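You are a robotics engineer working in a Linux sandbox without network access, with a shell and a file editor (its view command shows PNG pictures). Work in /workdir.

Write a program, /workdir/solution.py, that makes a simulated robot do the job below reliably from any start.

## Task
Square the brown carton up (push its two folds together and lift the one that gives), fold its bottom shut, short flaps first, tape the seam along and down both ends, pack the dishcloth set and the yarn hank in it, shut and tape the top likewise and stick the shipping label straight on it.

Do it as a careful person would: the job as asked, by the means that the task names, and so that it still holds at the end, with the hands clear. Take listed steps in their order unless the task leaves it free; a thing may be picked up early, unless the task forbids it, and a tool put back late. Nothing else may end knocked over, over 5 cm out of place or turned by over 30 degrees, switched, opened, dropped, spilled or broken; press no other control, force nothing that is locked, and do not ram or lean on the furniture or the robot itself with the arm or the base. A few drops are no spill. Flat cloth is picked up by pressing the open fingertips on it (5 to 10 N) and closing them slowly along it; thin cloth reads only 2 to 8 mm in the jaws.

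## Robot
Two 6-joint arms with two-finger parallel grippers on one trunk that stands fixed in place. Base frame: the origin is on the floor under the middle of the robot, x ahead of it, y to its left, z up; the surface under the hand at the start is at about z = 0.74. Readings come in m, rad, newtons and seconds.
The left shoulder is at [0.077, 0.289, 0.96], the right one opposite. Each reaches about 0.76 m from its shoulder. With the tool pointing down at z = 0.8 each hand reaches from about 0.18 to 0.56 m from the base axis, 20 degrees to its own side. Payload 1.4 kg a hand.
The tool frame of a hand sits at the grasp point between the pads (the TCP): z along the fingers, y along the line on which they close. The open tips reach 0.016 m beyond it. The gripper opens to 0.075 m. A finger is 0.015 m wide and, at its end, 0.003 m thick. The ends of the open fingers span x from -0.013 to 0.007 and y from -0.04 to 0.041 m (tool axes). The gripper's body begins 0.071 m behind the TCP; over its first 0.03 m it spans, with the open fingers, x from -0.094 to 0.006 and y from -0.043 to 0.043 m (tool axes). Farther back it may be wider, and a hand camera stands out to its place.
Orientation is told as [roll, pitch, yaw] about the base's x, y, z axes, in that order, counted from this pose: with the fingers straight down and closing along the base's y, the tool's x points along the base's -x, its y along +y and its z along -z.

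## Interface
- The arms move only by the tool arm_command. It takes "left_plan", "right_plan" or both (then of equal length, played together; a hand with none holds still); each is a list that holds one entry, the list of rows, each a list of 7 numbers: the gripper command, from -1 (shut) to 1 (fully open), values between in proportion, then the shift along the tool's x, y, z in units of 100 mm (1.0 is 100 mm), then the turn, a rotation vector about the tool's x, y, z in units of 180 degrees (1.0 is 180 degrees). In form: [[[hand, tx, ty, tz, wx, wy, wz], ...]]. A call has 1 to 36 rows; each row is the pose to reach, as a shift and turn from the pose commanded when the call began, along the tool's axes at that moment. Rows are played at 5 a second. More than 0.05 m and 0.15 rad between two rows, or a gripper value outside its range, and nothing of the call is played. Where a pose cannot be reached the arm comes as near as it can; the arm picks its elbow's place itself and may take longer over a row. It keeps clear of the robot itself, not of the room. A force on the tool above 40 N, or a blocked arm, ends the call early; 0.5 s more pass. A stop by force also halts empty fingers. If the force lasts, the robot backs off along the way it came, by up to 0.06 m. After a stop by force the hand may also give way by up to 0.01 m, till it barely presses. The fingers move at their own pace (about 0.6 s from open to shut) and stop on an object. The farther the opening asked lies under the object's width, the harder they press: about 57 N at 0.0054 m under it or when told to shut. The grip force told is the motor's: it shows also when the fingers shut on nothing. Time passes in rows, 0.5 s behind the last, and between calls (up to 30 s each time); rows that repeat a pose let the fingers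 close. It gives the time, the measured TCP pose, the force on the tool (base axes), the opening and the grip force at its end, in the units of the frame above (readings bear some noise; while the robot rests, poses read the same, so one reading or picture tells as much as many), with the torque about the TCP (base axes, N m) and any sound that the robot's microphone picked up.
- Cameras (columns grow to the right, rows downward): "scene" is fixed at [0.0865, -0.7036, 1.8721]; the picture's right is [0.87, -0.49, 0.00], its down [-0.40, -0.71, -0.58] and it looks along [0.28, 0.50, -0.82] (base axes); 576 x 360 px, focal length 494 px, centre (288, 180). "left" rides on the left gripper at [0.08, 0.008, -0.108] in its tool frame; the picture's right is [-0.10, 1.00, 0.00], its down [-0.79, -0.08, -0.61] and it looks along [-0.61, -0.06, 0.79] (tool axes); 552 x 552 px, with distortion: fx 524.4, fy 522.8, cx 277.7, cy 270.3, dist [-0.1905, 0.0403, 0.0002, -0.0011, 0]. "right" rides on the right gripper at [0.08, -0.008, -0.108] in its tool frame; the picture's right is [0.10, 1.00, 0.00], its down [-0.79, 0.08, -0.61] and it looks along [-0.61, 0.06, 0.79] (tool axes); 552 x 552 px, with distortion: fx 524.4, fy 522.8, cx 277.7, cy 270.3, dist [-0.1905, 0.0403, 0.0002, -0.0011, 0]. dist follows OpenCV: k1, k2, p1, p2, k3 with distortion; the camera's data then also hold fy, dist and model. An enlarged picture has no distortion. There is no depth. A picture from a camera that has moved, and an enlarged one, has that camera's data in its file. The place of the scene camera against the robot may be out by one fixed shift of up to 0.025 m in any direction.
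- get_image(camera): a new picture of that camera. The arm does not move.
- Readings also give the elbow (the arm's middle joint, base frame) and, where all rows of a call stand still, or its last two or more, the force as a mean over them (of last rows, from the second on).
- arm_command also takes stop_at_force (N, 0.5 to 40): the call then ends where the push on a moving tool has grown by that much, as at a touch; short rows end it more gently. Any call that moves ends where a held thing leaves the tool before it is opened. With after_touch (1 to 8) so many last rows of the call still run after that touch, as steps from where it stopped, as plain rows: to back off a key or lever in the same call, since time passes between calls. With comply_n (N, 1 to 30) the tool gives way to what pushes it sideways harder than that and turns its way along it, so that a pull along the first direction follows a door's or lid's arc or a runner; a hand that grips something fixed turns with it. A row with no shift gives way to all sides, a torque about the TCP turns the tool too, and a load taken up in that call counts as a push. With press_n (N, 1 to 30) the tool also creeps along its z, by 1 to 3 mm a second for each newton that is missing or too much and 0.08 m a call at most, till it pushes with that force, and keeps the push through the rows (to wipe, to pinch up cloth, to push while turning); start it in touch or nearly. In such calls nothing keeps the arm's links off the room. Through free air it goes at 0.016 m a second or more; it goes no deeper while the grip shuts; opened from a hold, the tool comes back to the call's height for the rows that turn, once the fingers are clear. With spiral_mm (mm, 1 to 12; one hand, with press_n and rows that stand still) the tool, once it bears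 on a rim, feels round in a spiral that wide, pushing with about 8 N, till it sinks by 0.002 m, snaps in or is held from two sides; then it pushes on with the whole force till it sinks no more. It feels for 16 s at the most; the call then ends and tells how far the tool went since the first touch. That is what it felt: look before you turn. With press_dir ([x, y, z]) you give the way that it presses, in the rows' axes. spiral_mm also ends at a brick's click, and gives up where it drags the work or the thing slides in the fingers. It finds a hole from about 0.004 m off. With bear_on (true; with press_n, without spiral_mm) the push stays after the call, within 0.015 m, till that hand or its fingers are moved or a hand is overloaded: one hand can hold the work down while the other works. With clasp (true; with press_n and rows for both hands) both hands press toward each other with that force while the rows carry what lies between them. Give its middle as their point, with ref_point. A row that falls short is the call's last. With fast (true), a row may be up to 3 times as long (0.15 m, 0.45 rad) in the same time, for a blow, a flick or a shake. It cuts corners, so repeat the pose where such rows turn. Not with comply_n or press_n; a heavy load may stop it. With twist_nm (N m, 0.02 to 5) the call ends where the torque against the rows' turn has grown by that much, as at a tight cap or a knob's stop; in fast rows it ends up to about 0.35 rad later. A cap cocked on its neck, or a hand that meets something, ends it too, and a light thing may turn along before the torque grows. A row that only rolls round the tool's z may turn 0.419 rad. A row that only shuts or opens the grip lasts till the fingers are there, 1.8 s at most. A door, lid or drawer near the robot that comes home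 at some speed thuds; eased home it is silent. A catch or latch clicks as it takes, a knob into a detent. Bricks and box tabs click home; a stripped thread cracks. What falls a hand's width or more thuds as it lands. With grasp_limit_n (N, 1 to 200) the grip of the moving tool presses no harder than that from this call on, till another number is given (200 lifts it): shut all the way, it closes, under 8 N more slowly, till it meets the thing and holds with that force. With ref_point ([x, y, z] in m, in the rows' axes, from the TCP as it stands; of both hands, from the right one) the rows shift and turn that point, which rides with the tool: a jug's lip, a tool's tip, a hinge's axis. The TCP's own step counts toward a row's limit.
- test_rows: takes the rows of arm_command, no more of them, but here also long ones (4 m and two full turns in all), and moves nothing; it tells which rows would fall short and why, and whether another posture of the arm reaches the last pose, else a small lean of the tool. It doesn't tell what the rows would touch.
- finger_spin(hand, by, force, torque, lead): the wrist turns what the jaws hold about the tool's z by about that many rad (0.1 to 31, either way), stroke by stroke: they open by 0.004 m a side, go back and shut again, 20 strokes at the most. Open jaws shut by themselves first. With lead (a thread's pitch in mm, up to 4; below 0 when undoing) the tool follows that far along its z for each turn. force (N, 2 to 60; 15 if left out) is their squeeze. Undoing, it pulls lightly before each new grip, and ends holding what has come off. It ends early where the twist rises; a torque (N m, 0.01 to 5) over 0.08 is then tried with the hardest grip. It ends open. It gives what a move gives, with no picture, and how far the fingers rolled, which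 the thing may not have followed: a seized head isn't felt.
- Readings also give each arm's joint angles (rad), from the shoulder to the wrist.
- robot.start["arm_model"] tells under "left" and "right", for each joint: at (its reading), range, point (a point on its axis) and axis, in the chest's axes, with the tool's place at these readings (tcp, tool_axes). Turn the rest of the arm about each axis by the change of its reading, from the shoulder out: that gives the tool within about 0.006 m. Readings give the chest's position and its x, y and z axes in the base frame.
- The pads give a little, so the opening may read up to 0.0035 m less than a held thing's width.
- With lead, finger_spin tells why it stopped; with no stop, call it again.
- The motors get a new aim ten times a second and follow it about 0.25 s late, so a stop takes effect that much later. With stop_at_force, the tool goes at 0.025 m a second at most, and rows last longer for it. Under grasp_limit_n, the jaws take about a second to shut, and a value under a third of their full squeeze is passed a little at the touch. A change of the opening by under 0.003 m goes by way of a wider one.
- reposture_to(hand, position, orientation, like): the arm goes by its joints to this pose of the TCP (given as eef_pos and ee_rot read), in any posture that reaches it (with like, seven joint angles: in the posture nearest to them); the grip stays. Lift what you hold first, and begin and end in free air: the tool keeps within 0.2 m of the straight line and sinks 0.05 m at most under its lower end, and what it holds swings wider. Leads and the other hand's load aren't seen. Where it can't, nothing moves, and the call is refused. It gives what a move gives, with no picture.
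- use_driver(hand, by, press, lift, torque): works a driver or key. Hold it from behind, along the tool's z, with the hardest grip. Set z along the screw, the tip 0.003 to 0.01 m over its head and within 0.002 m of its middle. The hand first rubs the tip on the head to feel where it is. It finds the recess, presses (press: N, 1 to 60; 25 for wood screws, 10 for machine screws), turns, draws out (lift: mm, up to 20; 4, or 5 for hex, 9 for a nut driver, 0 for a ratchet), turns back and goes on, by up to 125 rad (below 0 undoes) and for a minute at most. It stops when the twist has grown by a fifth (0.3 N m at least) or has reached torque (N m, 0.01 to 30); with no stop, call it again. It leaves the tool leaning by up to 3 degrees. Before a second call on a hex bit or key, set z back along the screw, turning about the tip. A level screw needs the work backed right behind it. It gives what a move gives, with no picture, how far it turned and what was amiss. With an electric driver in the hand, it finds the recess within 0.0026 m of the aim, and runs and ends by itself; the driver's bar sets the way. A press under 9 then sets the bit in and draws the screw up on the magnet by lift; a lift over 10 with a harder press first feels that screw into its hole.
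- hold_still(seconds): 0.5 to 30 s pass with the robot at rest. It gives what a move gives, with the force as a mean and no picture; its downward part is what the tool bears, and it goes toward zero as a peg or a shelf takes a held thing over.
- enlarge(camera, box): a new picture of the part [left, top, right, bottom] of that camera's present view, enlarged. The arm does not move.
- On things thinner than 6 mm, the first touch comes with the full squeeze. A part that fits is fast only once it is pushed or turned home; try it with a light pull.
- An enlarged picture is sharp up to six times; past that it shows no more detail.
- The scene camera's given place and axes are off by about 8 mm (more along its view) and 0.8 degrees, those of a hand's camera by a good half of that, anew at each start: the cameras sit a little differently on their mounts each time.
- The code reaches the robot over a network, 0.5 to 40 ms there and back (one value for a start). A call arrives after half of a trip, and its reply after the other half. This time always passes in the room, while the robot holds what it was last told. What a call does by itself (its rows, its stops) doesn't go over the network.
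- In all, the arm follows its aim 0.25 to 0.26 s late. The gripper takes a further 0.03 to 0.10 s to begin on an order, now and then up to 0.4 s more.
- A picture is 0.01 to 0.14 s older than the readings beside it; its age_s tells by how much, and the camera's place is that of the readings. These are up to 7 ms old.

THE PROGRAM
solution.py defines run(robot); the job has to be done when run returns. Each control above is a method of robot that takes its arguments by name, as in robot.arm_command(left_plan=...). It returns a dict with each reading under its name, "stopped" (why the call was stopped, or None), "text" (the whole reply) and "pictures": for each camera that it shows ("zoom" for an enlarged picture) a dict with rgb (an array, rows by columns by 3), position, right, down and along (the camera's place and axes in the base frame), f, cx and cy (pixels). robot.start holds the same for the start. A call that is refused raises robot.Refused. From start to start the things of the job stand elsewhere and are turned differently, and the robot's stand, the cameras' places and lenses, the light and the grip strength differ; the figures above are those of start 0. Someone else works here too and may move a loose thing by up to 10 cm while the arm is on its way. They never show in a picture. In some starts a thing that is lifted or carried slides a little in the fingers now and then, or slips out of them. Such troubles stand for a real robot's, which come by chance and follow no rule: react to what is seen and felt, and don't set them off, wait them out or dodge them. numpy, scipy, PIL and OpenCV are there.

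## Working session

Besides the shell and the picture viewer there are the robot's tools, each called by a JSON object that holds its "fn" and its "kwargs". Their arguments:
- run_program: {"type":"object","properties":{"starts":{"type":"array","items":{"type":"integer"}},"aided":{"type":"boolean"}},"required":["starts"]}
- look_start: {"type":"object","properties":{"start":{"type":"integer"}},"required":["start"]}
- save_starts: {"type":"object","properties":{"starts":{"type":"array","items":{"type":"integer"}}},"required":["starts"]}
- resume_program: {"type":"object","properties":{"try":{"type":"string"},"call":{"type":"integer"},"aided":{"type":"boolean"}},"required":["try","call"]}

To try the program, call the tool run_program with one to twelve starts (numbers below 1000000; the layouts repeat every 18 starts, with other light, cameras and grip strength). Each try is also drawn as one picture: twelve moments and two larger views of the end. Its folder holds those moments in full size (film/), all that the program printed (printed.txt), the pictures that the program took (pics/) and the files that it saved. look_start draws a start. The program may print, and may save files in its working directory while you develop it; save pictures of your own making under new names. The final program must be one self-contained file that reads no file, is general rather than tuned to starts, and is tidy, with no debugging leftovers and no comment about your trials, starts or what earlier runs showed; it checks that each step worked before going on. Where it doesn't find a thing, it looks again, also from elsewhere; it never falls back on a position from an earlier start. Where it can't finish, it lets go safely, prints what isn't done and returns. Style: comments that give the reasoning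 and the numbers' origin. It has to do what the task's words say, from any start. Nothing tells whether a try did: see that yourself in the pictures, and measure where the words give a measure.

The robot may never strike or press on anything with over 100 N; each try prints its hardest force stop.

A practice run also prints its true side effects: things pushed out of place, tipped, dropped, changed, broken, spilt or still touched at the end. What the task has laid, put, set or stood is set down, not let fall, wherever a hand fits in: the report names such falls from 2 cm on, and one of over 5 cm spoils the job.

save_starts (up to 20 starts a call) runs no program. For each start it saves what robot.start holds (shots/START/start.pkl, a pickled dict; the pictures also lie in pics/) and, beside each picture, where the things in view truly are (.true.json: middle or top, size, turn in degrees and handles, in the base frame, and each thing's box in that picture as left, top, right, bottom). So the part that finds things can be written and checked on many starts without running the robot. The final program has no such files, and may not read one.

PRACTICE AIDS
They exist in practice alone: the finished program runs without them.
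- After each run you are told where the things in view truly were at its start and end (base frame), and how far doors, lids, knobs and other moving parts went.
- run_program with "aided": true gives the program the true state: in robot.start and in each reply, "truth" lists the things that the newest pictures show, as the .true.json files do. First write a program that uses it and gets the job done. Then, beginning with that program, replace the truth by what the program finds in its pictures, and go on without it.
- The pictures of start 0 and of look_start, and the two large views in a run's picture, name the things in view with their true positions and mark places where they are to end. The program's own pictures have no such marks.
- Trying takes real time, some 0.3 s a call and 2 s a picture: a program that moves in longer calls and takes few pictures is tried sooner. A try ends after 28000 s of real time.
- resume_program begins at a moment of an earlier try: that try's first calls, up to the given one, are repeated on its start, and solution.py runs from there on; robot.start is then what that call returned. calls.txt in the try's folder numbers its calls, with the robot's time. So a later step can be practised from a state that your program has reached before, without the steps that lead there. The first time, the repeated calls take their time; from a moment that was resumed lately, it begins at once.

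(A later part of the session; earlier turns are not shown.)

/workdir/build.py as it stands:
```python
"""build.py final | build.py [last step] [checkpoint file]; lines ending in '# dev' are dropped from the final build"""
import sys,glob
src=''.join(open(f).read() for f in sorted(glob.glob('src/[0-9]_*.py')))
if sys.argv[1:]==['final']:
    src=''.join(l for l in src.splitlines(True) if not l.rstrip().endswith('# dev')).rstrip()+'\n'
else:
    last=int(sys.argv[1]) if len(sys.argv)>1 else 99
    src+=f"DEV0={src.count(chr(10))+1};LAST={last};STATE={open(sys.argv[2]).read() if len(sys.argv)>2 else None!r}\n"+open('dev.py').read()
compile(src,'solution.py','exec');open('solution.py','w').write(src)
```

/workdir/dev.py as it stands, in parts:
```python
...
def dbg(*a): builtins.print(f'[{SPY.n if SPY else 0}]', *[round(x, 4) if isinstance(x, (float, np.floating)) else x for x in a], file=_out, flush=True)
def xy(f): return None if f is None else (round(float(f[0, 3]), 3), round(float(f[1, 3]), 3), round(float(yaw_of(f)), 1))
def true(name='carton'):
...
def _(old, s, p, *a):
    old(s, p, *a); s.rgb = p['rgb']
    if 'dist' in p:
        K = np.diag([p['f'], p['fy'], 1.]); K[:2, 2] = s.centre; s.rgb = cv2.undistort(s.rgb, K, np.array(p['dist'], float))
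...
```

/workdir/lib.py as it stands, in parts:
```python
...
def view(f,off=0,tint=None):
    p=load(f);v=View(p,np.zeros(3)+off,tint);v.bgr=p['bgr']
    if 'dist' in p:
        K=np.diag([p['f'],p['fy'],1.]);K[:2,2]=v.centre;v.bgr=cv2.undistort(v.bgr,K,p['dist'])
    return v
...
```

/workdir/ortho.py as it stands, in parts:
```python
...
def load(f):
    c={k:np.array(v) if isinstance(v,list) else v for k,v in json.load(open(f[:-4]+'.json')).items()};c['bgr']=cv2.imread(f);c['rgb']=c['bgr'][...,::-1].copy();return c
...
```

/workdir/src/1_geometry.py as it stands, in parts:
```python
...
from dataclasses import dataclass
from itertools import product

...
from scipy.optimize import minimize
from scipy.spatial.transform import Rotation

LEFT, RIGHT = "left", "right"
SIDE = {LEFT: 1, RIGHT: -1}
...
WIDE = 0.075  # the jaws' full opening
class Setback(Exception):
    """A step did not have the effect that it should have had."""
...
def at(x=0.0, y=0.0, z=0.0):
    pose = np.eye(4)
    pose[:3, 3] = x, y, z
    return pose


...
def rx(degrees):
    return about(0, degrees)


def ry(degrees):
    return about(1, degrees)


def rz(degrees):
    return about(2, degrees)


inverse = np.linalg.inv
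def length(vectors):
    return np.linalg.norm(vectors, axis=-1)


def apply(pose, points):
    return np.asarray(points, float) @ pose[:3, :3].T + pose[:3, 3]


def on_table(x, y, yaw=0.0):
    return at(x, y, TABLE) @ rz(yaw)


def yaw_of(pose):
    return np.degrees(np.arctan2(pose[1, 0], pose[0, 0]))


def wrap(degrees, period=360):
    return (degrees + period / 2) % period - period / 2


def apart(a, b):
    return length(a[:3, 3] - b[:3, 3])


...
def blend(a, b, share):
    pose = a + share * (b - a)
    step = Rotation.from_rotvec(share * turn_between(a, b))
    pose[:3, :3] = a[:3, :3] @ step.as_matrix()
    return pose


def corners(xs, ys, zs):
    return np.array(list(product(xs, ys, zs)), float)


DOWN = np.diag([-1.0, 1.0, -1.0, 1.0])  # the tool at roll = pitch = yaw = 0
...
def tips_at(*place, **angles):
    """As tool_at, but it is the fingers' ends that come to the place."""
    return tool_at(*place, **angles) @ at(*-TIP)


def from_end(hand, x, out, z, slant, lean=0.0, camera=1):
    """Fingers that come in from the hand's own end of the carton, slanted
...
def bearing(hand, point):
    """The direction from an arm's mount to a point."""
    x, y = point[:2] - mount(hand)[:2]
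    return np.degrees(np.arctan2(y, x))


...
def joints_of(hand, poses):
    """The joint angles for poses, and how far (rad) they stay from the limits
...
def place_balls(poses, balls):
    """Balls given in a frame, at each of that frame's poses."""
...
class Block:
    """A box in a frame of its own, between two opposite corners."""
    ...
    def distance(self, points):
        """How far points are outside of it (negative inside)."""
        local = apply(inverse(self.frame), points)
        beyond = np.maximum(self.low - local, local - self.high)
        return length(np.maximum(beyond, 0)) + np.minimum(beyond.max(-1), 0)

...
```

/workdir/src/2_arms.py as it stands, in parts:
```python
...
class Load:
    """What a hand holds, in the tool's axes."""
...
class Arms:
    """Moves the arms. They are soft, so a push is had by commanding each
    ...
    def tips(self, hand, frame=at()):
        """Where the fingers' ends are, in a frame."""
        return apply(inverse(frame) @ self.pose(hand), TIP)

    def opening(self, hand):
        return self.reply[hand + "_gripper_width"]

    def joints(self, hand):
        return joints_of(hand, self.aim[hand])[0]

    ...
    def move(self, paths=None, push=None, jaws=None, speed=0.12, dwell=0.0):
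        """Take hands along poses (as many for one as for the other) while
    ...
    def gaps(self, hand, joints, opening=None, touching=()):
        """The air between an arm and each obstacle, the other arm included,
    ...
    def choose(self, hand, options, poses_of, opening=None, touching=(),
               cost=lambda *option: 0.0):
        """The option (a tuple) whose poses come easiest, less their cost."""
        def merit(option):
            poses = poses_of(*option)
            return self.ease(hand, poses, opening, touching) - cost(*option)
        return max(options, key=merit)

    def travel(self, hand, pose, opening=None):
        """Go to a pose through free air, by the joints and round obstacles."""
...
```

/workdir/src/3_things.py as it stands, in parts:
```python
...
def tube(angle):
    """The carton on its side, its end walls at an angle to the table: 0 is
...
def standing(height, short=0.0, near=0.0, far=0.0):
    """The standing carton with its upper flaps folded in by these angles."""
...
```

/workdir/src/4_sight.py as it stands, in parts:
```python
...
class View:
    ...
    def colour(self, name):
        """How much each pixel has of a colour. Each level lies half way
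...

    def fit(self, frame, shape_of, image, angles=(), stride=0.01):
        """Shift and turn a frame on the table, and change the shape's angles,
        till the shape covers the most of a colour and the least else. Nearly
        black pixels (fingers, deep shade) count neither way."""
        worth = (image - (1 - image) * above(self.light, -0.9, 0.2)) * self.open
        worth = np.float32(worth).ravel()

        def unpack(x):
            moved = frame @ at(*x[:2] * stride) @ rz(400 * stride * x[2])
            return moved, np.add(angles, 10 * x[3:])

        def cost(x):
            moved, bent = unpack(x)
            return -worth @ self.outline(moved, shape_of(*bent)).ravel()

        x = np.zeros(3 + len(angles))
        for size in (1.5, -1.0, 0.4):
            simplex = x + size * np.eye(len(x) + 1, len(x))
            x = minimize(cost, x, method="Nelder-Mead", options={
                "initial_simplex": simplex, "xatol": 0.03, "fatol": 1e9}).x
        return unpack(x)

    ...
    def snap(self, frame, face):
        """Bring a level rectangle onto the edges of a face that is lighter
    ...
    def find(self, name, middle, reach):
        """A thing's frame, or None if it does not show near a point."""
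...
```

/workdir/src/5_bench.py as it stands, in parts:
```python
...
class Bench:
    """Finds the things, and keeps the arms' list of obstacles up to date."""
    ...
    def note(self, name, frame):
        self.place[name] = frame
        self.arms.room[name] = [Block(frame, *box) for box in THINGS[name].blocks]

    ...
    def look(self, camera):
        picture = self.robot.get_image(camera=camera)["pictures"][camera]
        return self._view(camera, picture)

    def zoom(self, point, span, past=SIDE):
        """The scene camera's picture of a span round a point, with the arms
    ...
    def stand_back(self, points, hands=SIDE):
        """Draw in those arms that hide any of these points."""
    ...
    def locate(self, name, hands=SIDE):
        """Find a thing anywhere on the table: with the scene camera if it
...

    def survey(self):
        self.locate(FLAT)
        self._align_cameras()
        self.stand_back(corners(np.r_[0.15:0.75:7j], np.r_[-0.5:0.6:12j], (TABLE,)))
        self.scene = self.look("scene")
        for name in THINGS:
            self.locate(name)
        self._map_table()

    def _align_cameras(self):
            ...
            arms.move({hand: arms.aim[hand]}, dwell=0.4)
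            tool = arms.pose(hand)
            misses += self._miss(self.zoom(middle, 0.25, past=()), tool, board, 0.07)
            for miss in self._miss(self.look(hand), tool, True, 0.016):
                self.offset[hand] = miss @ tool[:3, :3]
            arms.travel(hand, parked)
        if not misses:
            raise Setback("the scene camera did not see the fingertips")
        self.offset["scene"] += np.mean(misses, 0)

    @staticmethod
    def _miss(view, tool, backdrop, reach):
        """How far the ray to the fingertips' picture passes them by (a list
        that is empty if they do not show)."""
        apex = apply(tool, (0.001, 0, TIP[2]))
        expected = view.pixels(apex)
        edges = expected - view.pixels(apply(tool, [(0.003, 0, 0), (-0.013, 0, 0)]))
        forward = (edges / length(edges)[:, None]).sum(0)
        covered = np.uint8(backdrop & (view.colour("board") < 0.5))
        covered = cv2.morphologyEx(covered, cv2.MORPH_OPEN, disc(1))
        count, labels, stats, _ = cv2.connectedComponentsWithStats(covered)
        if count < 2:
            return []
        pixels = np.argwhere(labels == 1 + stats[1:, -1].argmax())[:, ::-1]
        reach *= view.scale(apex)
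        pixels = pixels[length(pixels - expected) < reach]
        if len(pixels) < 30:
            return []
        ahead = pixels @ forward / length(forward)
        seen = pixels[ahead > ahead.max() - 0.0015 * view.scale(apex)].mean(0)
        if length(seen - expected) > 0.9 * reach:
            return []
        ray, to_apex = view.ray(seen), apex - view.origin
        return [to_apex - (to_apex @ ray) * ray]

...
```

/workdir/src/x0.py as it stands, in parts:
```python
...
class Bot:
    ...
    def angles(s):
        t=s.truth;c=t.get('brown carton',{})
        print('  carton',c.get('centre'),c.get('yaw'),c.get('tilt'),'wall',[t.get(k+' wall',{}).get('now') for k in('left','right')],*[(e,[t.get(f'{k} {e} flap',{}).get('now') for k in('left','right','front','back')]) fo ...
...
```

```bash
cd /workdir && python3 - <<'E'
p='src/4_sight.py';s=open(p).read()
s=s.replace('''    def fit(self''','''    def overlap(self, frame, shape, image):
        """Intersection over union of a shape and the patches of a colour that
        it touches."""
        inside = self.outline(frame, shape) > 0
        _, labels = cv2.connectedComponents(np.uint8(image > 0.5))
        patches = np.isin(labels, labels[inside]) & (labels > 0)
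        counted = (self.open > 0) & (patches | (self.light > -0.9))
        both, either = inside & patches & counted, (inside | patches) & counted
        return both.sum() / max(either.sum(), 1)

    def fit(self''')
open(p,'w').write(s)
p='src/5_bench.py';s=open(p).read()
s=s.replace('''    def survey(self):''','''    @property
    def carton(self):
        return self.place[FLAT]

    def note_carton(self, frame, shape):
        points = np.vstack(shape)
        self.place[FLAT] = frame
        self.arms.room[FLAT] = [Block(frame, points.min(0), points.max(0))]

    def carton_view(self, hands=SIDE):
        """The scene camera's picture of the carton, past arms drawn in."""
        block = self.arms.room[FLAT][0]
        points = apply(block.frame, corners(*np.linspace(block.low, block.high, 4).T))
        self.stand_back(points, hands)
        return self.zoom(points.mean(0), 0.5)

    def fit_carton(self, view, shape_of, angles=()):
        """How well a shape can be laid on the carton's picture, with the frame
        and the shape's angles that do it."""
        board, fits = view.colour("board"), []
        # The later guesses are for a carton that has been moved.
        for x, y in ((0, 0), (0.07, 0), (-0.07, 0), (0, 0.07), (0, -0.07)):
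            frame, bent = view.fit(self.carton @ at(x, y), shape_of, board, angles)
            fits.append((view.overlap(frame, shape_of(*bent), board), frame, bent))
            if fits[-1][0] > 0.85:
                break
        best = max(fits, key=lambda fit: fit[0]); dbg('carton', xy(best[1]), best[2], 'iou %.3f' % best[0], true()); snap('carton', view, (best[1], shape_of(*best[2])))  # dev
        return max(fits, key=lambda fit: fit[0])

    def see_carton(self, shape_of, angles=(), hands=SIDE):
        """Measure where the carton is; returns its shape's angles."""
        overlap, frame, bent = self.fit_carton(self.carton_view(hands), shape_of, angles)
        if overlap < 0.75:
            raise Setback("the carton does not look as it should")
        self.note_carton(frame, shape_of(*bent))
        return bent

    def survey(self):''')
s=s.replace('''        self.offset["scene"] += np.mean(misses, 0)
''','''        self.offset["scene"] += np.mean(misses, 0)
        dbg('misses', misses, self.offset)  # dev
''').replace('''        if length(seen - expected) > 0.9''','''        cv2.circle(view.rgb, tuple(map(int, seen)), 3, (255, 0, 0)); cv2.circle(view.rgb, tuple(map(int, expected)), 3, (0, 255, 0)); snap('tip', view)  # dev
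        if length(seen - expected) > 0.9''').rstrip()+'''
        dbg('edge', self.near_edge, 'leaflet', xy(leaflet), 'walls', self.bare[:, 1].min(), self.bare[:, 1].max())  # dev


'''
open(p,'w').write(s)
E
sed -i "s/s.rgb = p\['rgb'\]/s.rgb = p['rgb'].copy()/" dev.py
cat > src/6_handling.py <<'E'
# ----------------------------------------------------- taking and setting down

@dataclass
class Grasp:
    """The ways to take a thing."""
    holds: list  # (cost, the tool's pose in the thing's frame)
    hover: float  # from this much higher the fingers clear it and can see it
    opening: float
    width: tuple  # what the jaws may read when they have it


def item_hold(flip=0, tilt=0, roll=0, height=0.03):
    return rz(flip) @ at(z=height) @ rx(roll) @ ry(tilt) @ DOWN


def raised(pose, height):
    return at(z=height) @ pose


class Handling:
    """Picks things up and puts them down."""

    def __init__(self, arms, bench):
        self.arms, self.bench = arms, bench

    def _best_hold(self, name, grasp):
        def poses(cost, hold):
            pose = self.bench.place[name] @ hold
            return [pose, raised(pose, grasp.hover)]
        return self.arms.choose(THINGS[name].hand, grasp.holds, poses, grasp.opening,
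                                (name, "table"), lambda cost, hold: cost)[1]

    def within_reach(self, name, grasp):
        pose = self.bench.place[name] @ self._best_hold(name, grasp)
        return joints_of(THINGS[name].hand, [pose, raised(pose, grasp.hover)])[1].min() > 0.04

    def line_up(self, name, grasp):
        """Hover over a thing till the hand's camera sees it where the hand
        expects it, since it may have been moved meanwhile. Returns the hold."""
        arms, bench, thing = self.arms, self.bench, THINGS[name]
        for _ in range(6):
            frame, hold = bench.place[name], self._best_hold(name, grasp)
            arms.travel(thing.hand, raised(frame @ hold, grasp.hover), grasp.opening)
            seen = bench.look(thing.hand).find(name, frame[:3, 3], 0.12)
            if seen is None:
                bench.locate(name, [thing.hand])
                continue
            turn = wrap(yaw_of(seen) - yaw_of(frame), thing.symmetry)
            bench.note(name, on_table(*seen[:2, 3], yaw_of(frame) + turn))
            if apart(seen, frame) < 0.02 and abs(turn) < 8:
                return hold
        raise Setback(f"the hand did not get over the {name}")

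    def take(self, name, grasp):
        """Shut the fingers on a thing; returns the hold."""
        arms, hand = self.arms, THINGS[name].hand
        for _ in range(3):
            hold = self.line_up(name, grasp)
            pose = self.bench.place[name] @ hold
            arms.move({hand: [raised(pose, grasp.hover), pose]}, speed=0.07, dwell=0.2)
            if apart(arms.pose(hand), pose) < 0.012:
                arms.move(jaws={hand: 0}, dwell=0.8)
                dbg('take', name, arms.opening(hand), (arms.pose(hand) - pose)[:3, 3], xy(self.bench.place[name]), true(name))  # dev
                if grasp.width[0] < arms.opening(hand) < grasp.width[1]:
                    del arms.room[name]
                    return hold
                arms.move(jaws={hand: grasp.opening}, dwell=0.4)
            arms.move({hand: raised(pose, grasp.hover)})
        raise Setback(f"the fingers did not get hold of the {name}")

    def take_item(self, name, grasp):
        hold = self.take(name, grasp)
        balls = [(x, 0, 0.026, 0.032) for x in (-0.075, -0.035, 0.035, 0.075)]
        self.arms.load[LEFT] = Load(place_balls(inverse(hold), balls), 1.0)
        self.arms.move({LEFT: raised(self.arms.aim[LEFT], grasp.hover)})
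        return hold

    def release(self, hand, opening):
        self.arms.load[hand] = Load()
        self.arms.move(push={hand: 0.0}, jaws={hand: opening}, dwell=0.6)

    def shift_item(self, name, needed):
        """Set an item down on the nearest bare place that is out of some
        blocks and where an upright hand can take it again."""
        arms, bench = self.arms, self.bench
        hold = self.take_item(name, ANY_GRASP)
        old, bare = bench.place[name], cKDTree(bench.bare)
        plan = corners(np.r_[-0.1:0.1:5j], (-0.035, 0.035), (0,))
        blocks = needed + [b for other in (*THINGS, "leaflet", "walls")
                           for b in arms.room.get(other, ())]

        def crowding(frame):
            points = apply(frame, plan)
            air = min(block.distance(points).min() for block in blocks)
            off_table = max(bare.query(points)[0].max() - 0.008, 0)
            return 40 * (max(0.03 - air, 0) + off_table) + apart(frame, old)

        def poses(frame):
            return [raised(frame @ h, z) for h in (hold, item_hold(flip))
                    for z in (0, ANY_GRASP.hover)]

        flip = 0 if hold[0, 0] < 0 else 180
        frames = [on_table(x, y, yaw + flip) for x, y, yaw in product(
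            np.arange(0.22, 0.56, 0.03), np.arange(0.1, 0.65, 0.03), range(-90, 91, 30))]
        frames = [f for f in frames if joints_of(LEFT, poses(f))[1].min() > 0.1]
        options = [(f,) for f in sorted(frames or [old], key=crowding)[:60]]
        frame, = arms.choose(LEFT, options, poses, WIDE, ("table",), crowding)
        dbg('shift', name, xy(old), xy(frame), crowding(frame))  # dev
        arms.travel(LEFT, raised(frame @ hold, ANY_GRASP.hover))
        arms.move({LEFT: frame @ hold}, push={LEFT: (0, 0, -2)}, speed=0.06)
        self.release(LEFT, WIDE)
        arms.move({LEFT: raised(frame @ hold, ANY_GRASP.hover)})
        bench.note(name, frame)


# The items are 0.052 and 0.055 m wide; the pads take up to 0.0035 m off that.
# A hand that is to go into the carton holds them upright and high.
UPRIGHT_GRASP = Grasp([(0, item_hold(flip, height=0.034)) for flip in (0, 180)],
                      0.06, WIDE, (0.03, 0.062))
ANY_GRASP = Grasp([(abs(tilt) / 100 + abs(roll) / 50, item_hold(flip, tilt, roll))
                   for flip, tilt, roll in product(
                       (0, 180), (0, -15, -30), (0, -12, 12, -24, 24, -36, 36))],
                  0.065, WIDE, (0.03, 0.066))


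E
sed -i 's/^from scipy.spatial.transform/from scipy.spatial import cKDTree\nfrom scipy.spatial.transform/' src/1_geometry.py
cat > src/7_carton.py <<'E'
# ------------------------------------------------- shaping and moving the carton

def along(frame, x=0.0, y=0.0, z=0.0):
    """A force given in a frame's axes."""
    return frame[:3, :3] @ (x, y, z)


def each(value_of):
    return {hand: value_of(hand) for hand in SIDE}


class Carton:
    """Squares the carton up, turns it, and folds its flaps."""

    def __init__(self, arms, bench):
        self.arms, self.bench = arms, bench

    # ---- while it is flat

    def slide(self, goal):
        """Slide the flat carton toward a frame under both hands' fingertips,
        whose pads hold better on it than it does on the table."""
        arms, middle = self.arms, at(y=-BROAD / 2)
        start = self.bench.carton @ middle
        turn = wrap(yaw_of(goal) - yaw_of(start))
        share = 1 / np.ceil(abs(turn) / 60 + 1e-6)  # more would cross the arms
        end = blend(start, goal @ middle, share)

        def poses(hand, lean):
            spot = apply(rz(-yaw_of(start) - share * turn / 2), (0, 0.1 * SIDE[hand], 0.009))
            places = [apply(blend(start, end, s), spot) for s in np.linspace(0, 1, 6)]
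            heading = bearing(hand, places[3]) / 2
            return [tips_at(*p, heading=heading, lean=lean, roll=-20 * SIDE[hand])
                    for p in places]

        paths = {}
        for hand in SIDE:
            lean, = arms.choose(hand, product(range(0, 41, 10)), partial(poses, hand),
                                0, (FLAT, "table", "arm"), lambda lean: lean / 200)
            paths[hand] = poses(hand, lean)
            arms.travel(hand, raised(paths[hand][0], 0.05), 0)
        press = each(lambda hand: (0, 0, -5))
        arms.move(each(lambda hand: paths[hand][0]), press, speed=0.06, dwell=0.2)
        arms.move(paths, press, speed=0.05, dwell=0.4)
        arms.move(push=each(lambda hand: 0.0))
        arms.move(each(lambda hand: raised(paths[hand][-1], 0.07)))
        self.bench.note(FLAT, end @ inverse(middle))

    @staticmethod
    def at_left_fold(frame, heading, roll, back=0.0, height=0.002):
        """The shut left fingers, laid so far over that only their very end
        meets the fold. It then bears on the lower layer, as it must: pushed
        on the upper one, the carton is only pressed flatter."""
        return frame @ tips_at(0, LONG / 2 + 0.002 + back, height, heading=heading, roll=-roll)

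    @staticmethod
    def at_right_fold(frame, lean, angle, back=0.0, rise=0.0):
        """The shut right fingers, upright beside the fold that gives."""
        _, y, z = apply(at(y=-LONG / 2) @ rx(-angle), (0, -BROAD, 0))
        return frame @ tips_at(0, y - 0.004 - back, max(z - 0.005, 0.002) + rise, lean=lean)

    @staticmethod
    def astride_right_fold(frame, lean, angle, back=0.0, rise=0.0):
        """The right fingers, 0.05 m open, one on either side of that fold."""
        _, y, z = apply(at(y=-LONG / 2) @ rx(-angle), (0, -BROAD, 0))
        return (frame @ tips_at(0, y - 0.005 - back, z - 0.018 + rise, lean=lean, roll=30)
                @ at(y=0.025))

    def _stop_left_fold(self, frame):
        """Bring the left fingers over the left fold; returns their poses."""
        def poses(*option):
            return [self.at_left_fold(frame, *option, back) for back in (0, 0.025)]
        option = self.arms.choose(LEFT, product((0, 15, -15), (50,)), poses, 0,
                                  (FLAT, "table", "arm"), lambda heading, _: abs(heading) / 100)
        left = partial(self.at_left_fold, frame, *option)
        self.arms.travel(LEFT, left(0.025, 0.06), 0)
        return left

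    def push_folds_together(self):
        """Squeeze the flat carton between its folds and lift the right one."""
        arms, frame = self.arms, self.bench.carton
        left = self._stop_left_fold(frame)
        lean, = arms.choose(
            RIGHT, product(range(0, 41, 5)),
            lambda lean: [self.at_right_fold(frame, lean, a, 0.02) for a in (0, 30, 75)],
            0, (FLAT, "table"), lambda lean: lean / 100)
        right = partial(self.at_right_fold, frame, lean)
        arms.travel(RIGHT, right(0, 0.02, 0.06), 0)
        arms.move({LEFT: left(0.025), RIGHT: right(0, 0.02)},
                  each(lambda hand: (0, 0, -1.5)), speed=0.05)
        dbg('table', arms.tips(LEFT, frame), arms.tips(RIGHT, frame))  # dev

        def squeeze(angle, force, speed=0.04, dwell=0.0):
            """Returns the angle that the span between the folds stands for."""
            diagonal = apply(rx(-angle), (0, BROAD, 0)) + (0, LONG, 0)
            _, y, z = force * diagonal / length(diagonal)
            arms.move({LEFT: left(), RIGHT: right(angle)},
                      {LEFT: along(frame, 0, -y, -1), RIGHT: along(frame, 0, y, z)},
                      speed=speed, dwell=dwell)
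            span = arms.tips(LEFT, frame) - arms.tips(RIGHT, frame)
            dbg('sq', angle, force, 'span', length(span), arms.tips(LEFT, frame), arms.tips(RIGHT, frame), arms.reply['left_force'][1], arms.reply['right_force'][1], true().split('] ')[1][:24])  # dev
            return length(span)

        arms.move({LEFT: left(), RIGHT: right(0)}, speed=0.025)
        self.bench.zoom(frame[:3, 3], .5)  # dev
        flat = squeeze(2, 6)
        squeeze(8, 14, 0.02)
        # Lifted first, the fold keeps the stored push from flinging it open.
        for force in (18, 21, 24, 27, 30):
            if squeeze(22, force, dwell=0.4) < flat - 0.014:
                break
        # The creases' torque stays about the same while the lever grows.
        for angle, force in ((30, 14), (40, 9), (55, 6), (75, 4)):
            squeeze(angle, force)
        squeeze(75, 3, dwell=3)
        arms.move({LEFT: left(), RIGHT: [right(a) for a in (60, 45, 30)]}, speed=0.06)
        arms.move({LEFT: [left(0.02, 0.005), left(0.03, 0.06)],
                   RIGHT: [right(30, 0.025), right(30, 0.03, 0.08)]}, speed=0.08)
        self.bench.note_carton(frame, tube(45))

    def fold_over(self, angle):
        """Board springs back by about a third, so the end walls are pushed as
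        far past square as they go (135 degrees), and held till they have set."""
        arms, frame = self.arms, self.bench.carton
        left = self._stop_left_fold(frame)
        lean, = arms.choose(
            RIGHT, product(range(0, 41, 5)),
            lambda lean: [self.astride_right_fold(frame, lean, a, rise=0.02)
                          for a in (angle, 90, 120, 145)],
            0.05, (FLAT, "table", "arm"), lambda lean: lean / 50)
        right = partial(self.astride_right_fold, frame, lean)
        arms.travel(RIGHT, right(angle, 0.015, 0.06), 0.05)
        arms.move({LEFT: [left(0.025), left()],
                   RIGHT: [right(angle, 0.015, 0.01), right(angle, 0.005)]}, speed=0.05)
        arms.move({RIGHT: [right(a) for a in np.linspace(angle, 92, 5)]},
                  {LEFT: along(frame, 0, -3, -1), RIGHT: along(frame, 0, 3, -1)}, speed=0.05)
        arms.move({RIGHT: [right(100), right(110)]}, {RIGHT: along(frame, 0, 3, -6)}, speed=0.05)
        self.bench.zoom(frame[:3, 3], .5); dbg('110', true())  # dev
        # From here the push goes down into the table, and the left hand is in
        # the wall's way.
        arms.move({LEFT: [left(0.03, 0.01), left(0.11, 0.06)]})
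        arms.move({RIGHT: [right(a) for a in (120, 130, 140)]}, {RIGHT: (0, 0, -5)},
                  speed=0.05, dwell=7)
        dbg('140', true())  # dev
        arms.move({RIGHT: [right(a, 0, 0.005) for a in np.linspace(130, 86, 5)]}, speed=0.06)
        arms.move({RIGHT: [right(86, 0.012, 0.02), right(86, 0.03, 0.06)]}, speed=0.08)
        self.bench.note_carton(frame, tube(88))

    # ---- once it is square

    def carry(self, goal, height, new_height=None, least_slant=50):
        """Clamp the carton between its end walls, at a height, and set it down
        at a frame. With a new height, which the clamped points are to end at,
        it also goes a quarter turn head over heels, away from the robot."""
        arms, start = self.arms, self.bench.carton
        tumble = 0 if new_height is None else 90
        lift = 0.02 if tumble else 0.008
        shares = np.linspace(0, 1, 10)

        def clamp(hand, slant, lean, camera, share, back=0.0, rise=0.0):
            angle = np.radians(share * tumble)
            # This keeps the edge that it rolls over at the table's level.
            z = height * np.cos(angle) + (new_height or 0) * np.sin(angle)
            middle = blend(start, goal, share) @ at(z=z + rise) @ ry(share * tumble)
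            return middle @ from_end(hand, 0, END + back, 0, slant, lean, camera)

        def samples(hand, *option):
            return [clamp(hand, *option, *stage) for stage in (
                (0, 0.03), (0, 0, lift), (0.5, 0, lift), (1, 0, lift), (1, 0.035))]

        hold = {}
        for hand in SIDE:
            # With its camera outside, a hand's wedge needs a slant of 55 degrees.
            options = [(slant, lean + tumble / 2, camera) for slant, lean, camera in product(
                range(least_slant, 66, 5), range(-30, 61, 5), (1, -1))
                if camera == 1 or slant >= 55]
            option = arms.choose(hand, options, partial(samples, hand), 0.06, (FLAT, "arm"),
                                 lambda slant, *_: abs(slant - 55) / 200)
            hold[hand] = partial(clamp, hand, *option)
            arms.travel(hand, hold[hand](0, 0.03, 0.01), 0.06)

        def stage(*stage):
            return each(lambda hand: hold[hand](*stage))

        def squeeze(shares):
            return each(lambda hand: [along(blend(start, goal, s), y=-7 * SIDE[hand])
                                      for s in shares])

        arms.move(stage(0, 0.012), speed=0.06)
        arms.move(stage(0), squeeze([0]), speed=0.025, dwell=0.2)
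        span = length(arms.tips(LEFT) - arms.tips(RIGHT))
        dbg('clamp', span, arms.tips(LEFT, start), arms.tips(RIGHT, start))  # dev
        if abs(span - 2 * END) > 0.025:
            arms.move(stage(0, 0.035), speed=0.05)
            raise Setback("the hands did not meet the carton's end walls")
        arms.move(each(lambda hand: [hold[hand](s, 0, lift) for s in shares]),
                  squeeze(shares), speed=0.06)
        arms.move(stage(1, 0, -0.003), squeeze([1]), speed=0.025)
        arms.move(each(lambda hand: [hold[hand](1, 0, -0.003), hold[hand](1, 0.035, 0.01)]),
                  speed=0.05)


E
sed -i 's/^from itertools import product/from functools import partial\nfrom itertools import product/' src/1_geometry.py
cat > src/9_job.py <<'E'
# ------------------------------------------------------------------- the job

def lack(distance, wanted):
    return max(wanted - distance, 0)


class Job:
    def __init__(self, robot):
        self.arms = arms = Arms(robot)
        self.bench = bench = Bench(robot, arms)
        self.handling = Handling(arms, bench)
        self.carton = Carton(arms, bench)
        self.spot = self.flat_spot = None

    def steps(self):
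        return [
            ("finding the things", self.bench.survey),
            ("making room", self.make_room),
            ("laying the flat carton ready", self.lay_ready),
            ("squaring the carton up", self.square_up),
            ("turning it bottom up", self.turn_bottom_up),
        ]

    def _air(self, points, names=(GUN, LABEL, "leaflet")):
        return min(block.distance(points).min()
                   for name in names for block in self.arms.room[name])

    def _choose_spot(self):
        """Where the carton is to be shut and taped: as near as the table, the
        gun, the feeder and the leaflet allow to (0.42, -0.02), where both
        arms have the most to spare in their joints."""
        def cost(spot):
            point = spot[:3, 3]
            x, y, _ = point
            crowding = (lack(self._air(point, [GUN]), 0.16) + lack(self._air(point, [LABEL]), 0.2)
                        + lack(self._air(point, ["leaflet"]), 0.2)
                        + lack(x - self.bench.near_edge, 0.115))
            return 5 * crowding + np.hypot(x - 0.42, y + 0.02)
        spots = [on_table(x, y, np.degrees(np.arctan2(y, x))) for x, y in product(
            np.arange(0.36, 0.52, 0.01), np.arange(-0.12, 0.13, 0.01))]
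        self.spot = min(spots, key=cost)

    def _choose_flat_spot(self):
        """Where the flat carton is to be opened: near the spot, with room for
        the right hand beside it."""
        outline = corners(np.r_[-TUBE:TUBE:7j], np.r_[FOLD:END:7j], (0,))

        def cost(frame):
            hand = self.carton.at_right_fold(frame, 10, 0, 0.02)
            gap = self.arms.gaps(RIGHT, joints_of(RIGHT, hand)[0], 0,
                                 (FLAT, CLOTHS, YARN, "table", "arm")).min()
            crowding = (lack(self._air(apply(frame, outline)), 0.025) + lack(gap, 0.02)
                        + lack(frame[0, 3] - self.bench.near_edge, 0.1))
            return 8 * crowding + apart(frame, at(y=0.08) @ self.spot)
        self.flat_spot = min((on_table(x, y) for x, y in product(
            np.arange(0.34, 0.53, 0.015), np.arange(-0.05, 0.25, 0.015))), key=cost)

    def make_room(self):
        """Move the items out of the way of the carton and the left hand."""
        self._choose_spot()
        self._choose_flat_spot()
        dbg('spots', xy(self.spot), xy(self.flat_spot))  # dev
        needed = [Block(self.spot, (-0.14, -0.14, 0), (0.14, 0.14, 0.1)),
                  Block(self.flat_spot, (-TUBE, FOLD, 0), (TUBE, 0.18, 0.1)),
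                  Block(self.flat_spot, (-0.02, 0, 0), (0.1, 0.27, 0.1))]
        plan = corners(np.r_[-0.095:0.095:7j], (-0.027, 0.027), (0,))
        for name in (CLOTHS, YARN):
            points = apply(self.bench.place[name], plan)
            if min(block.distance(points).min() for block in needed) < 0.01:
                self.handling.shift_item(name, needed)

    def lay_ready(self):
        for _ in range(6):
            self.bench.locate(FLAT)
            frame = self.bench.carton
            if apart(frame, self.flat_spot) < 0.02 and abs(yaw_of(frame)) < 6:
                return
            self.carton.slide(self.flat_spot)
        raise Setback("the flat carton did not slide")

    def square_up(self):
        angle = 0
        for _ in range(5):
            if angle < 20:
                self.carton.push_folds_together()
            else:
                self.carton.fold_over(angle)
            angle, = self.bench.see_carton(tube, (45 if angle < 20 else 88,))
            if angle > 83:
                return
        raise Setback("the carton did not stay square")

    def turn_bottom_up(self):
        self.carton.carry(self.spot, HINGE, TUBE)
        self.bench.note_carton(self.spot, standing(BOTTOM_UP))
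        self.bench.see_carton(partial(standing, BOTTOM_UP))
E
python3 build.py
```

```text
(no output)
```

{"fn": "run_program", "kwargs": {"starts": [0,13], "aided": true}}

```text
start 0: the program ran to its end; ended at 8 s after 5 calls; force stops 0; side effects: none; picture: runs/040_start0/film.png
truly, at the start (base frame, m): brown carton middle [0.488, -0.075, 0.742], turned -70.0 degrees; dishcloth set middle [0.402, 0.171, 0.765], turned -100.0 degrees; brown carton inside top [0.446, -0.09, 0.818], turned -70.0 degrees; yarn hank middle [0.6, 0.201, 0.766], turned -78.0 degrees; shipping label middle [0.603, -0.386, 0.815], turned -78.0 degrees; brown carton front bottom flap middle [0.404, -0.104, 0.742], turned to 0.0 degrees (shut 90.0, open 0.0); brown carton back bottom flap middle [0.454, -0.246, 0.751], turned to 0.0 degrees (shut 90.0, open 0.0); brown carton left bottom flap middle [0.396, -0.07, 0.748], turned to 0.0 degrees (shut 90.0, open 0.0); brown carton back wall middle [0.538, -0.216, 0.751], turned to 178.0 degrees (shut 90.0, open 0.0); brown carton left wall middle [0.476, -0.042, 0.748], turned to 2.0 degrees (shut 90.0, open 0.0); brown carton front top flap middle [0.571, -0.045, 0.742], turned to 0.0 degrees (shut 90.0, open 0.0); brown carton left top flap middle [0.556, -0.013, 0.748], turned to 0.0 degrees (shut 90.0, open 0.0); brown carton back top flap middle [0.622, -0.186, 0.751], turned to 0.0 degrees (shut 90.0, open 0.0); label feeder middle [0.629, -0.38, 0.777], turned -78.0 degrees; red tape gun middle [0.419, -0.508, 0.769], turned -74.0 degrees
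truly, at the end (base frame, m): brown carton middle [0.488, -0.075, 0.742], turned -70.0 degrees; dishcloth set middle [0.402, 0.171, 0.765], turned -100.0 degrees; brown carton inside top [0.446, -0.09, 0.818], turned -70.0 degrees; yarn hank middle [0.6, 0.201, 0.766], turned -78.0 degrees; shipping label middle [0.603, -0.386, 0.815], turned -78.0 degrees; brown carton left bottom flap middle [0.396, -0.07, 0.748], turned to 0.0 degrees (shut 90.0, open 0.0); brown carton left wall middle [0.476, -0.042, 0.748], turned to 2.0 degrees (shut 90.0, open 0.0); brown carton front bottom flap middle [0.404, -0.104, 0.742], turned to 0.0 degrees (shut 90.0, open 0.0); red tape gun middle [0.419, -0.508, 0.769], turned -74.0 degrees; brown carton left top flap middle [0.556, -0.013, 0.748], turned to 0.0 degrees (shut 90.0, open 0.0); brown carton front top flap middle [0.571, -0.045, 0.742], turned to 0.0 degrees (shut 90.0, open 0.0)
truly, parts that move: brown carton front bottom flap turns from 90 (shut) to 0 (open) degrees: 0 at the start, 0 to 0 on the way, 0 at the end; brown carton back bottom flap turns from 90 (shut) to 0 (open) degrees: 0 at the start, 0 to 0 on the way, 0 at the end; brown carton left bottom flap turns from 90 (shut) to 0 (open) degrees: 0 at the start, 0 to 0 on the way, 0 at the end; brown carton back wall turns from 90 (shut) to 0 (open) degrees: 178 at the start, 178 to 178 on the way, 178 at the end; brown carton left wall turns from 90 (shut) to 0 (open) degrees: 2 at the start, 2 to 2 on the way, 2 at the end; brown carton front top flap turns from 90 (shut) to 0 (open) degrees: 0 at the start, 0 to 0 on the way, 0 at the end; brown carton left top flap turns from 90 (shut) to 0 (open) degrees: 0 at the start, 0 to 0 on the way, 0 at the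 end; brown carton back top flap turns from 90 (shut) to 0 (open) degrees: 0 at the start, 0 to 0 on the way, 0 at the end

start 13: the program ran to its end; ended at 7 s after 3 calls; force stops 0; side effects: none; picture: runs/040_start13/film.png
truly, at the start (base frame, m): brown carton middle [0.51, 0.138, 0.742], turned -80.0 degrees; dishcloth set middle [0.47, 0.448, 0.765], turned -109.0 degrees; brown carton inside top [0.466, 0.13, 0.818], turned -80.0 degrees; yarn hank middle [0.689, 0.369, 0.766], turned -112.0 degrees; shipping label middle [0.699, -0.285, 0.815], turned -94.0 degrees; brown carton left bottom flap middle [0.42, 0.158, 0.748], turned to 0.0 degrees (shut 90.0, open 0.0); brown carton front bottom flap middle [0.423, 0.123, 0.742], turned to 0.0 degrees (shut 90.0, open 0.0); brown carton back bottom flap middle [0.449, -0.025, 0.751], turned to 0.0 degrees (shut 90.0, open 0.0); brown carton right bottom flap middle [0.458, -0.059, 0.744], turned to -0.0 degrees (shut 90.0, open 0.0); brown carton left wall middle [0.504, 0.173, 0.748], turned to 2.0 degrees (shut 90.0, open 0.0); brown carton back wall middle [0.536, -0.009, 0.751], turned to 178.0 degrees (shut 90.0, open 0.0); brown carton left top flap middle [0.588, 0.187, 0.748], turned to 0.0 degrees (shut 90.0, open 0.0); brown carton front top flap middle [0.598, 0.154, 0.742], turned to 0.0 degrees (shut 90.0, open 0.0); brown carton back top flap middle [0.624, 0.006, 0.751], turned to 0.0 degrees (shut 90.0, open 0.0)
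truly, at the end (base frame, m): brown carton middle [0.51, 0.138, 0.742], turned -80.0 degrees; dishcloth set middle [0.47, 0.448, 0.765], turned -109.0 degrees; brown carton inside top [0.466, 0.13, 0.818], turned -80.0 degrees; yarn hank middle [0.689, 0.369, 0.766], turned -112.0 degrees; shipping label middle [0.699, -0.285, 0.815], turned -94.0 degrees; brown carton left bottom flap middle [0.42, 0.158, 0.748], turned to 0.0 degrees (shut 90.0, open 0.0); brown carton front bottom flap middle [0.423, 0.123, 0.742], turned to 0.0 degrees (shut 90.0, open 0.0); brown carton left wall middle [0.504, 0.173, 0.748], turned to 2.0 degrees (shut 90.0, open 0.0); brown carton left top flap middle [0.588, 0.187, 0.748], turned to 0.0 degrees (shut 90.0, open 0.0); brown carton back bottom flap middle [0.449, -0.025, 0.751], turned to 0.0 degrees (shut 90.0, open 0.0); brown carton front top flap middle [0.598, 0.154, 0.742], turned to 0.0 degrees (shut 90.0, open 0.0); brown carton back wall middle [0.536, -0.009, 0.751], turned to 178.0 degrees (shut 90.0, open 0.0); brown carton back top flap middle [0.624, 0.006, 0.751], turned to 0.0 degrees (shut 90.0, open 0.0)
truly, parts that move: brown carton left bottom flap turns from 90 (shut) to 0 (open) degrees: 0 at the start, 0 to 0 on the way, 0 at the end; brown carton front bottom flap turns from 90 (shut) to 0 (open) degrees: 0 at the start, 0 to 0 on the way, 0 at the end; brown carton back bottom flap turns from 90 (shut) to 0 (open) degrees: 0 at the start, 0 to 0 on the way, 0 at the end; brown carton right bottom flap turns from 90 (shut) to 0 (open) degrees: -0 at the start, -0 to -0 on the way, -0 at the end; brown carton left wall turns from 90 (shut) to 0 (open) degrees: 2 at the start, 2 to 2 on the way, 2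 at the end; brown carton back wall turns from 90 (shut) to 0 (open) degrees: 178 at the start, 178 to 178 on the way, 178 at the end; brown carton left top flap turns from 90 (shut) to 0 (open) degrees: 0 at the start, 0 to 0 on the way, 0 at the end; brown carton front top flap turns from 90 (shut) to 0 (open) degrees: 0 at the start, 0 to 0 on the way, 0 at the end
```

```bash
cd /workdir; cat > pr.sh <<'E'
#!/bin/bash
# pr.sh [grep regex] [width]: out.txt of all starts of the latest run (RUN=prefix to choose)
P=${RUN:-$(ls runs | sort -V | tail -1 | cut -d_ -f1)}
for d in $(ls -d runs/${P}* | sort -V); do echo "#### $d"; grep -E "${1:-.}" $d/out.txt | cut -c1-${2:-190}; done
E
./pr.sh
```

```text
#### runs/040_start0
[0] == STEP 0 finding the things t 0.0 cpu 1
[5] == FAILED AttributeError("'Thing' object has no attribute 'low'") T mid None fw [0.488, -0.075, 0.742] -70.0 t0 wall 2/- b[0, -, 0, -] t[0, -, 0, -] .py", line 1563, in run
    step()
    ~~~~^^
  File "solution.py", line 952, in survey
    self.locate(FLAT)
    ~~~~~~~~~~~^^^^^^
  File "solution.py", line 903, in locate
    frame = self.zoom(middle, 0.8).find(name, middle, 0.4)
  File "solution.py", line 1516, in <lambda>
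    old = getattr(cls, name); setattr(cls, name, lambda s, *a, **k: f(old, s, *a, **k))
                                                                    ~^^^^^^^^^^^^^^^^^
  File "solution.py", line 1525, in _
    f = old(s, name, *a); dbg('find', name, 'hand' if s.size[0] > 400 else 'scene', xy(f), str(true(name))[:75])
  File "solution.py", line 777, in find
    frame = self.search(thing, middle, reach)
  File "solution.py", line 730, in search
    half = int(max(length(thing.low[:2]), length(thing.high[:2])) / cell) + 5
                          ^^^^^^^^^
AttributeError: 'Thing' object has no attribute 'low'
#### runs/040_start13
[0] == STEP 0 finding the things t 0.0 cpu 1
[3] == FAILED AttributeError("'Thing' object has no attribute 'low'") T mid None fw [0.51, 0.138, 0.742] -80.0 t0 wall 2/- b[0, 0, 0, 0] t[0, -, 0, 0] .py", line 1563, in run
    step()
    ~~~~^^
  File "solution.py", line 952, in survey
    self.locate(FLAT)
    ~~~~~~~~~~~^^^^^^
  File "solution.py", line 903, in locate
    frame = self.zoom(middle, 0.8).find(name, middle, 0.4)
  File "solution.py", line 1516, in <lambda>
    old = getattr(cls, name); setattr(cls, name, lambda s, *a, **k: f(old, s, *a, **k))
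                                                                    ~^^^^^^^^^^^^^^^^^
  File "solution.py", line 1525, in _
    f = old(s, name, *a); dbg('find', name, 'hand' if s.size[0] > 400 else 'scene', xy(f), str(true(name))[:75])
  File "solution.py", line 777, in find
    frame = self.search(thing, middle, reach)
  File "solution.py", line 730, in search
    half = int(max(length(thing.low[:2]), length(thing.high[:2])) / cell) + 5
                          ^^^^^^^^^
AttributeError: 'Thing' object has no attribute 'low'
```

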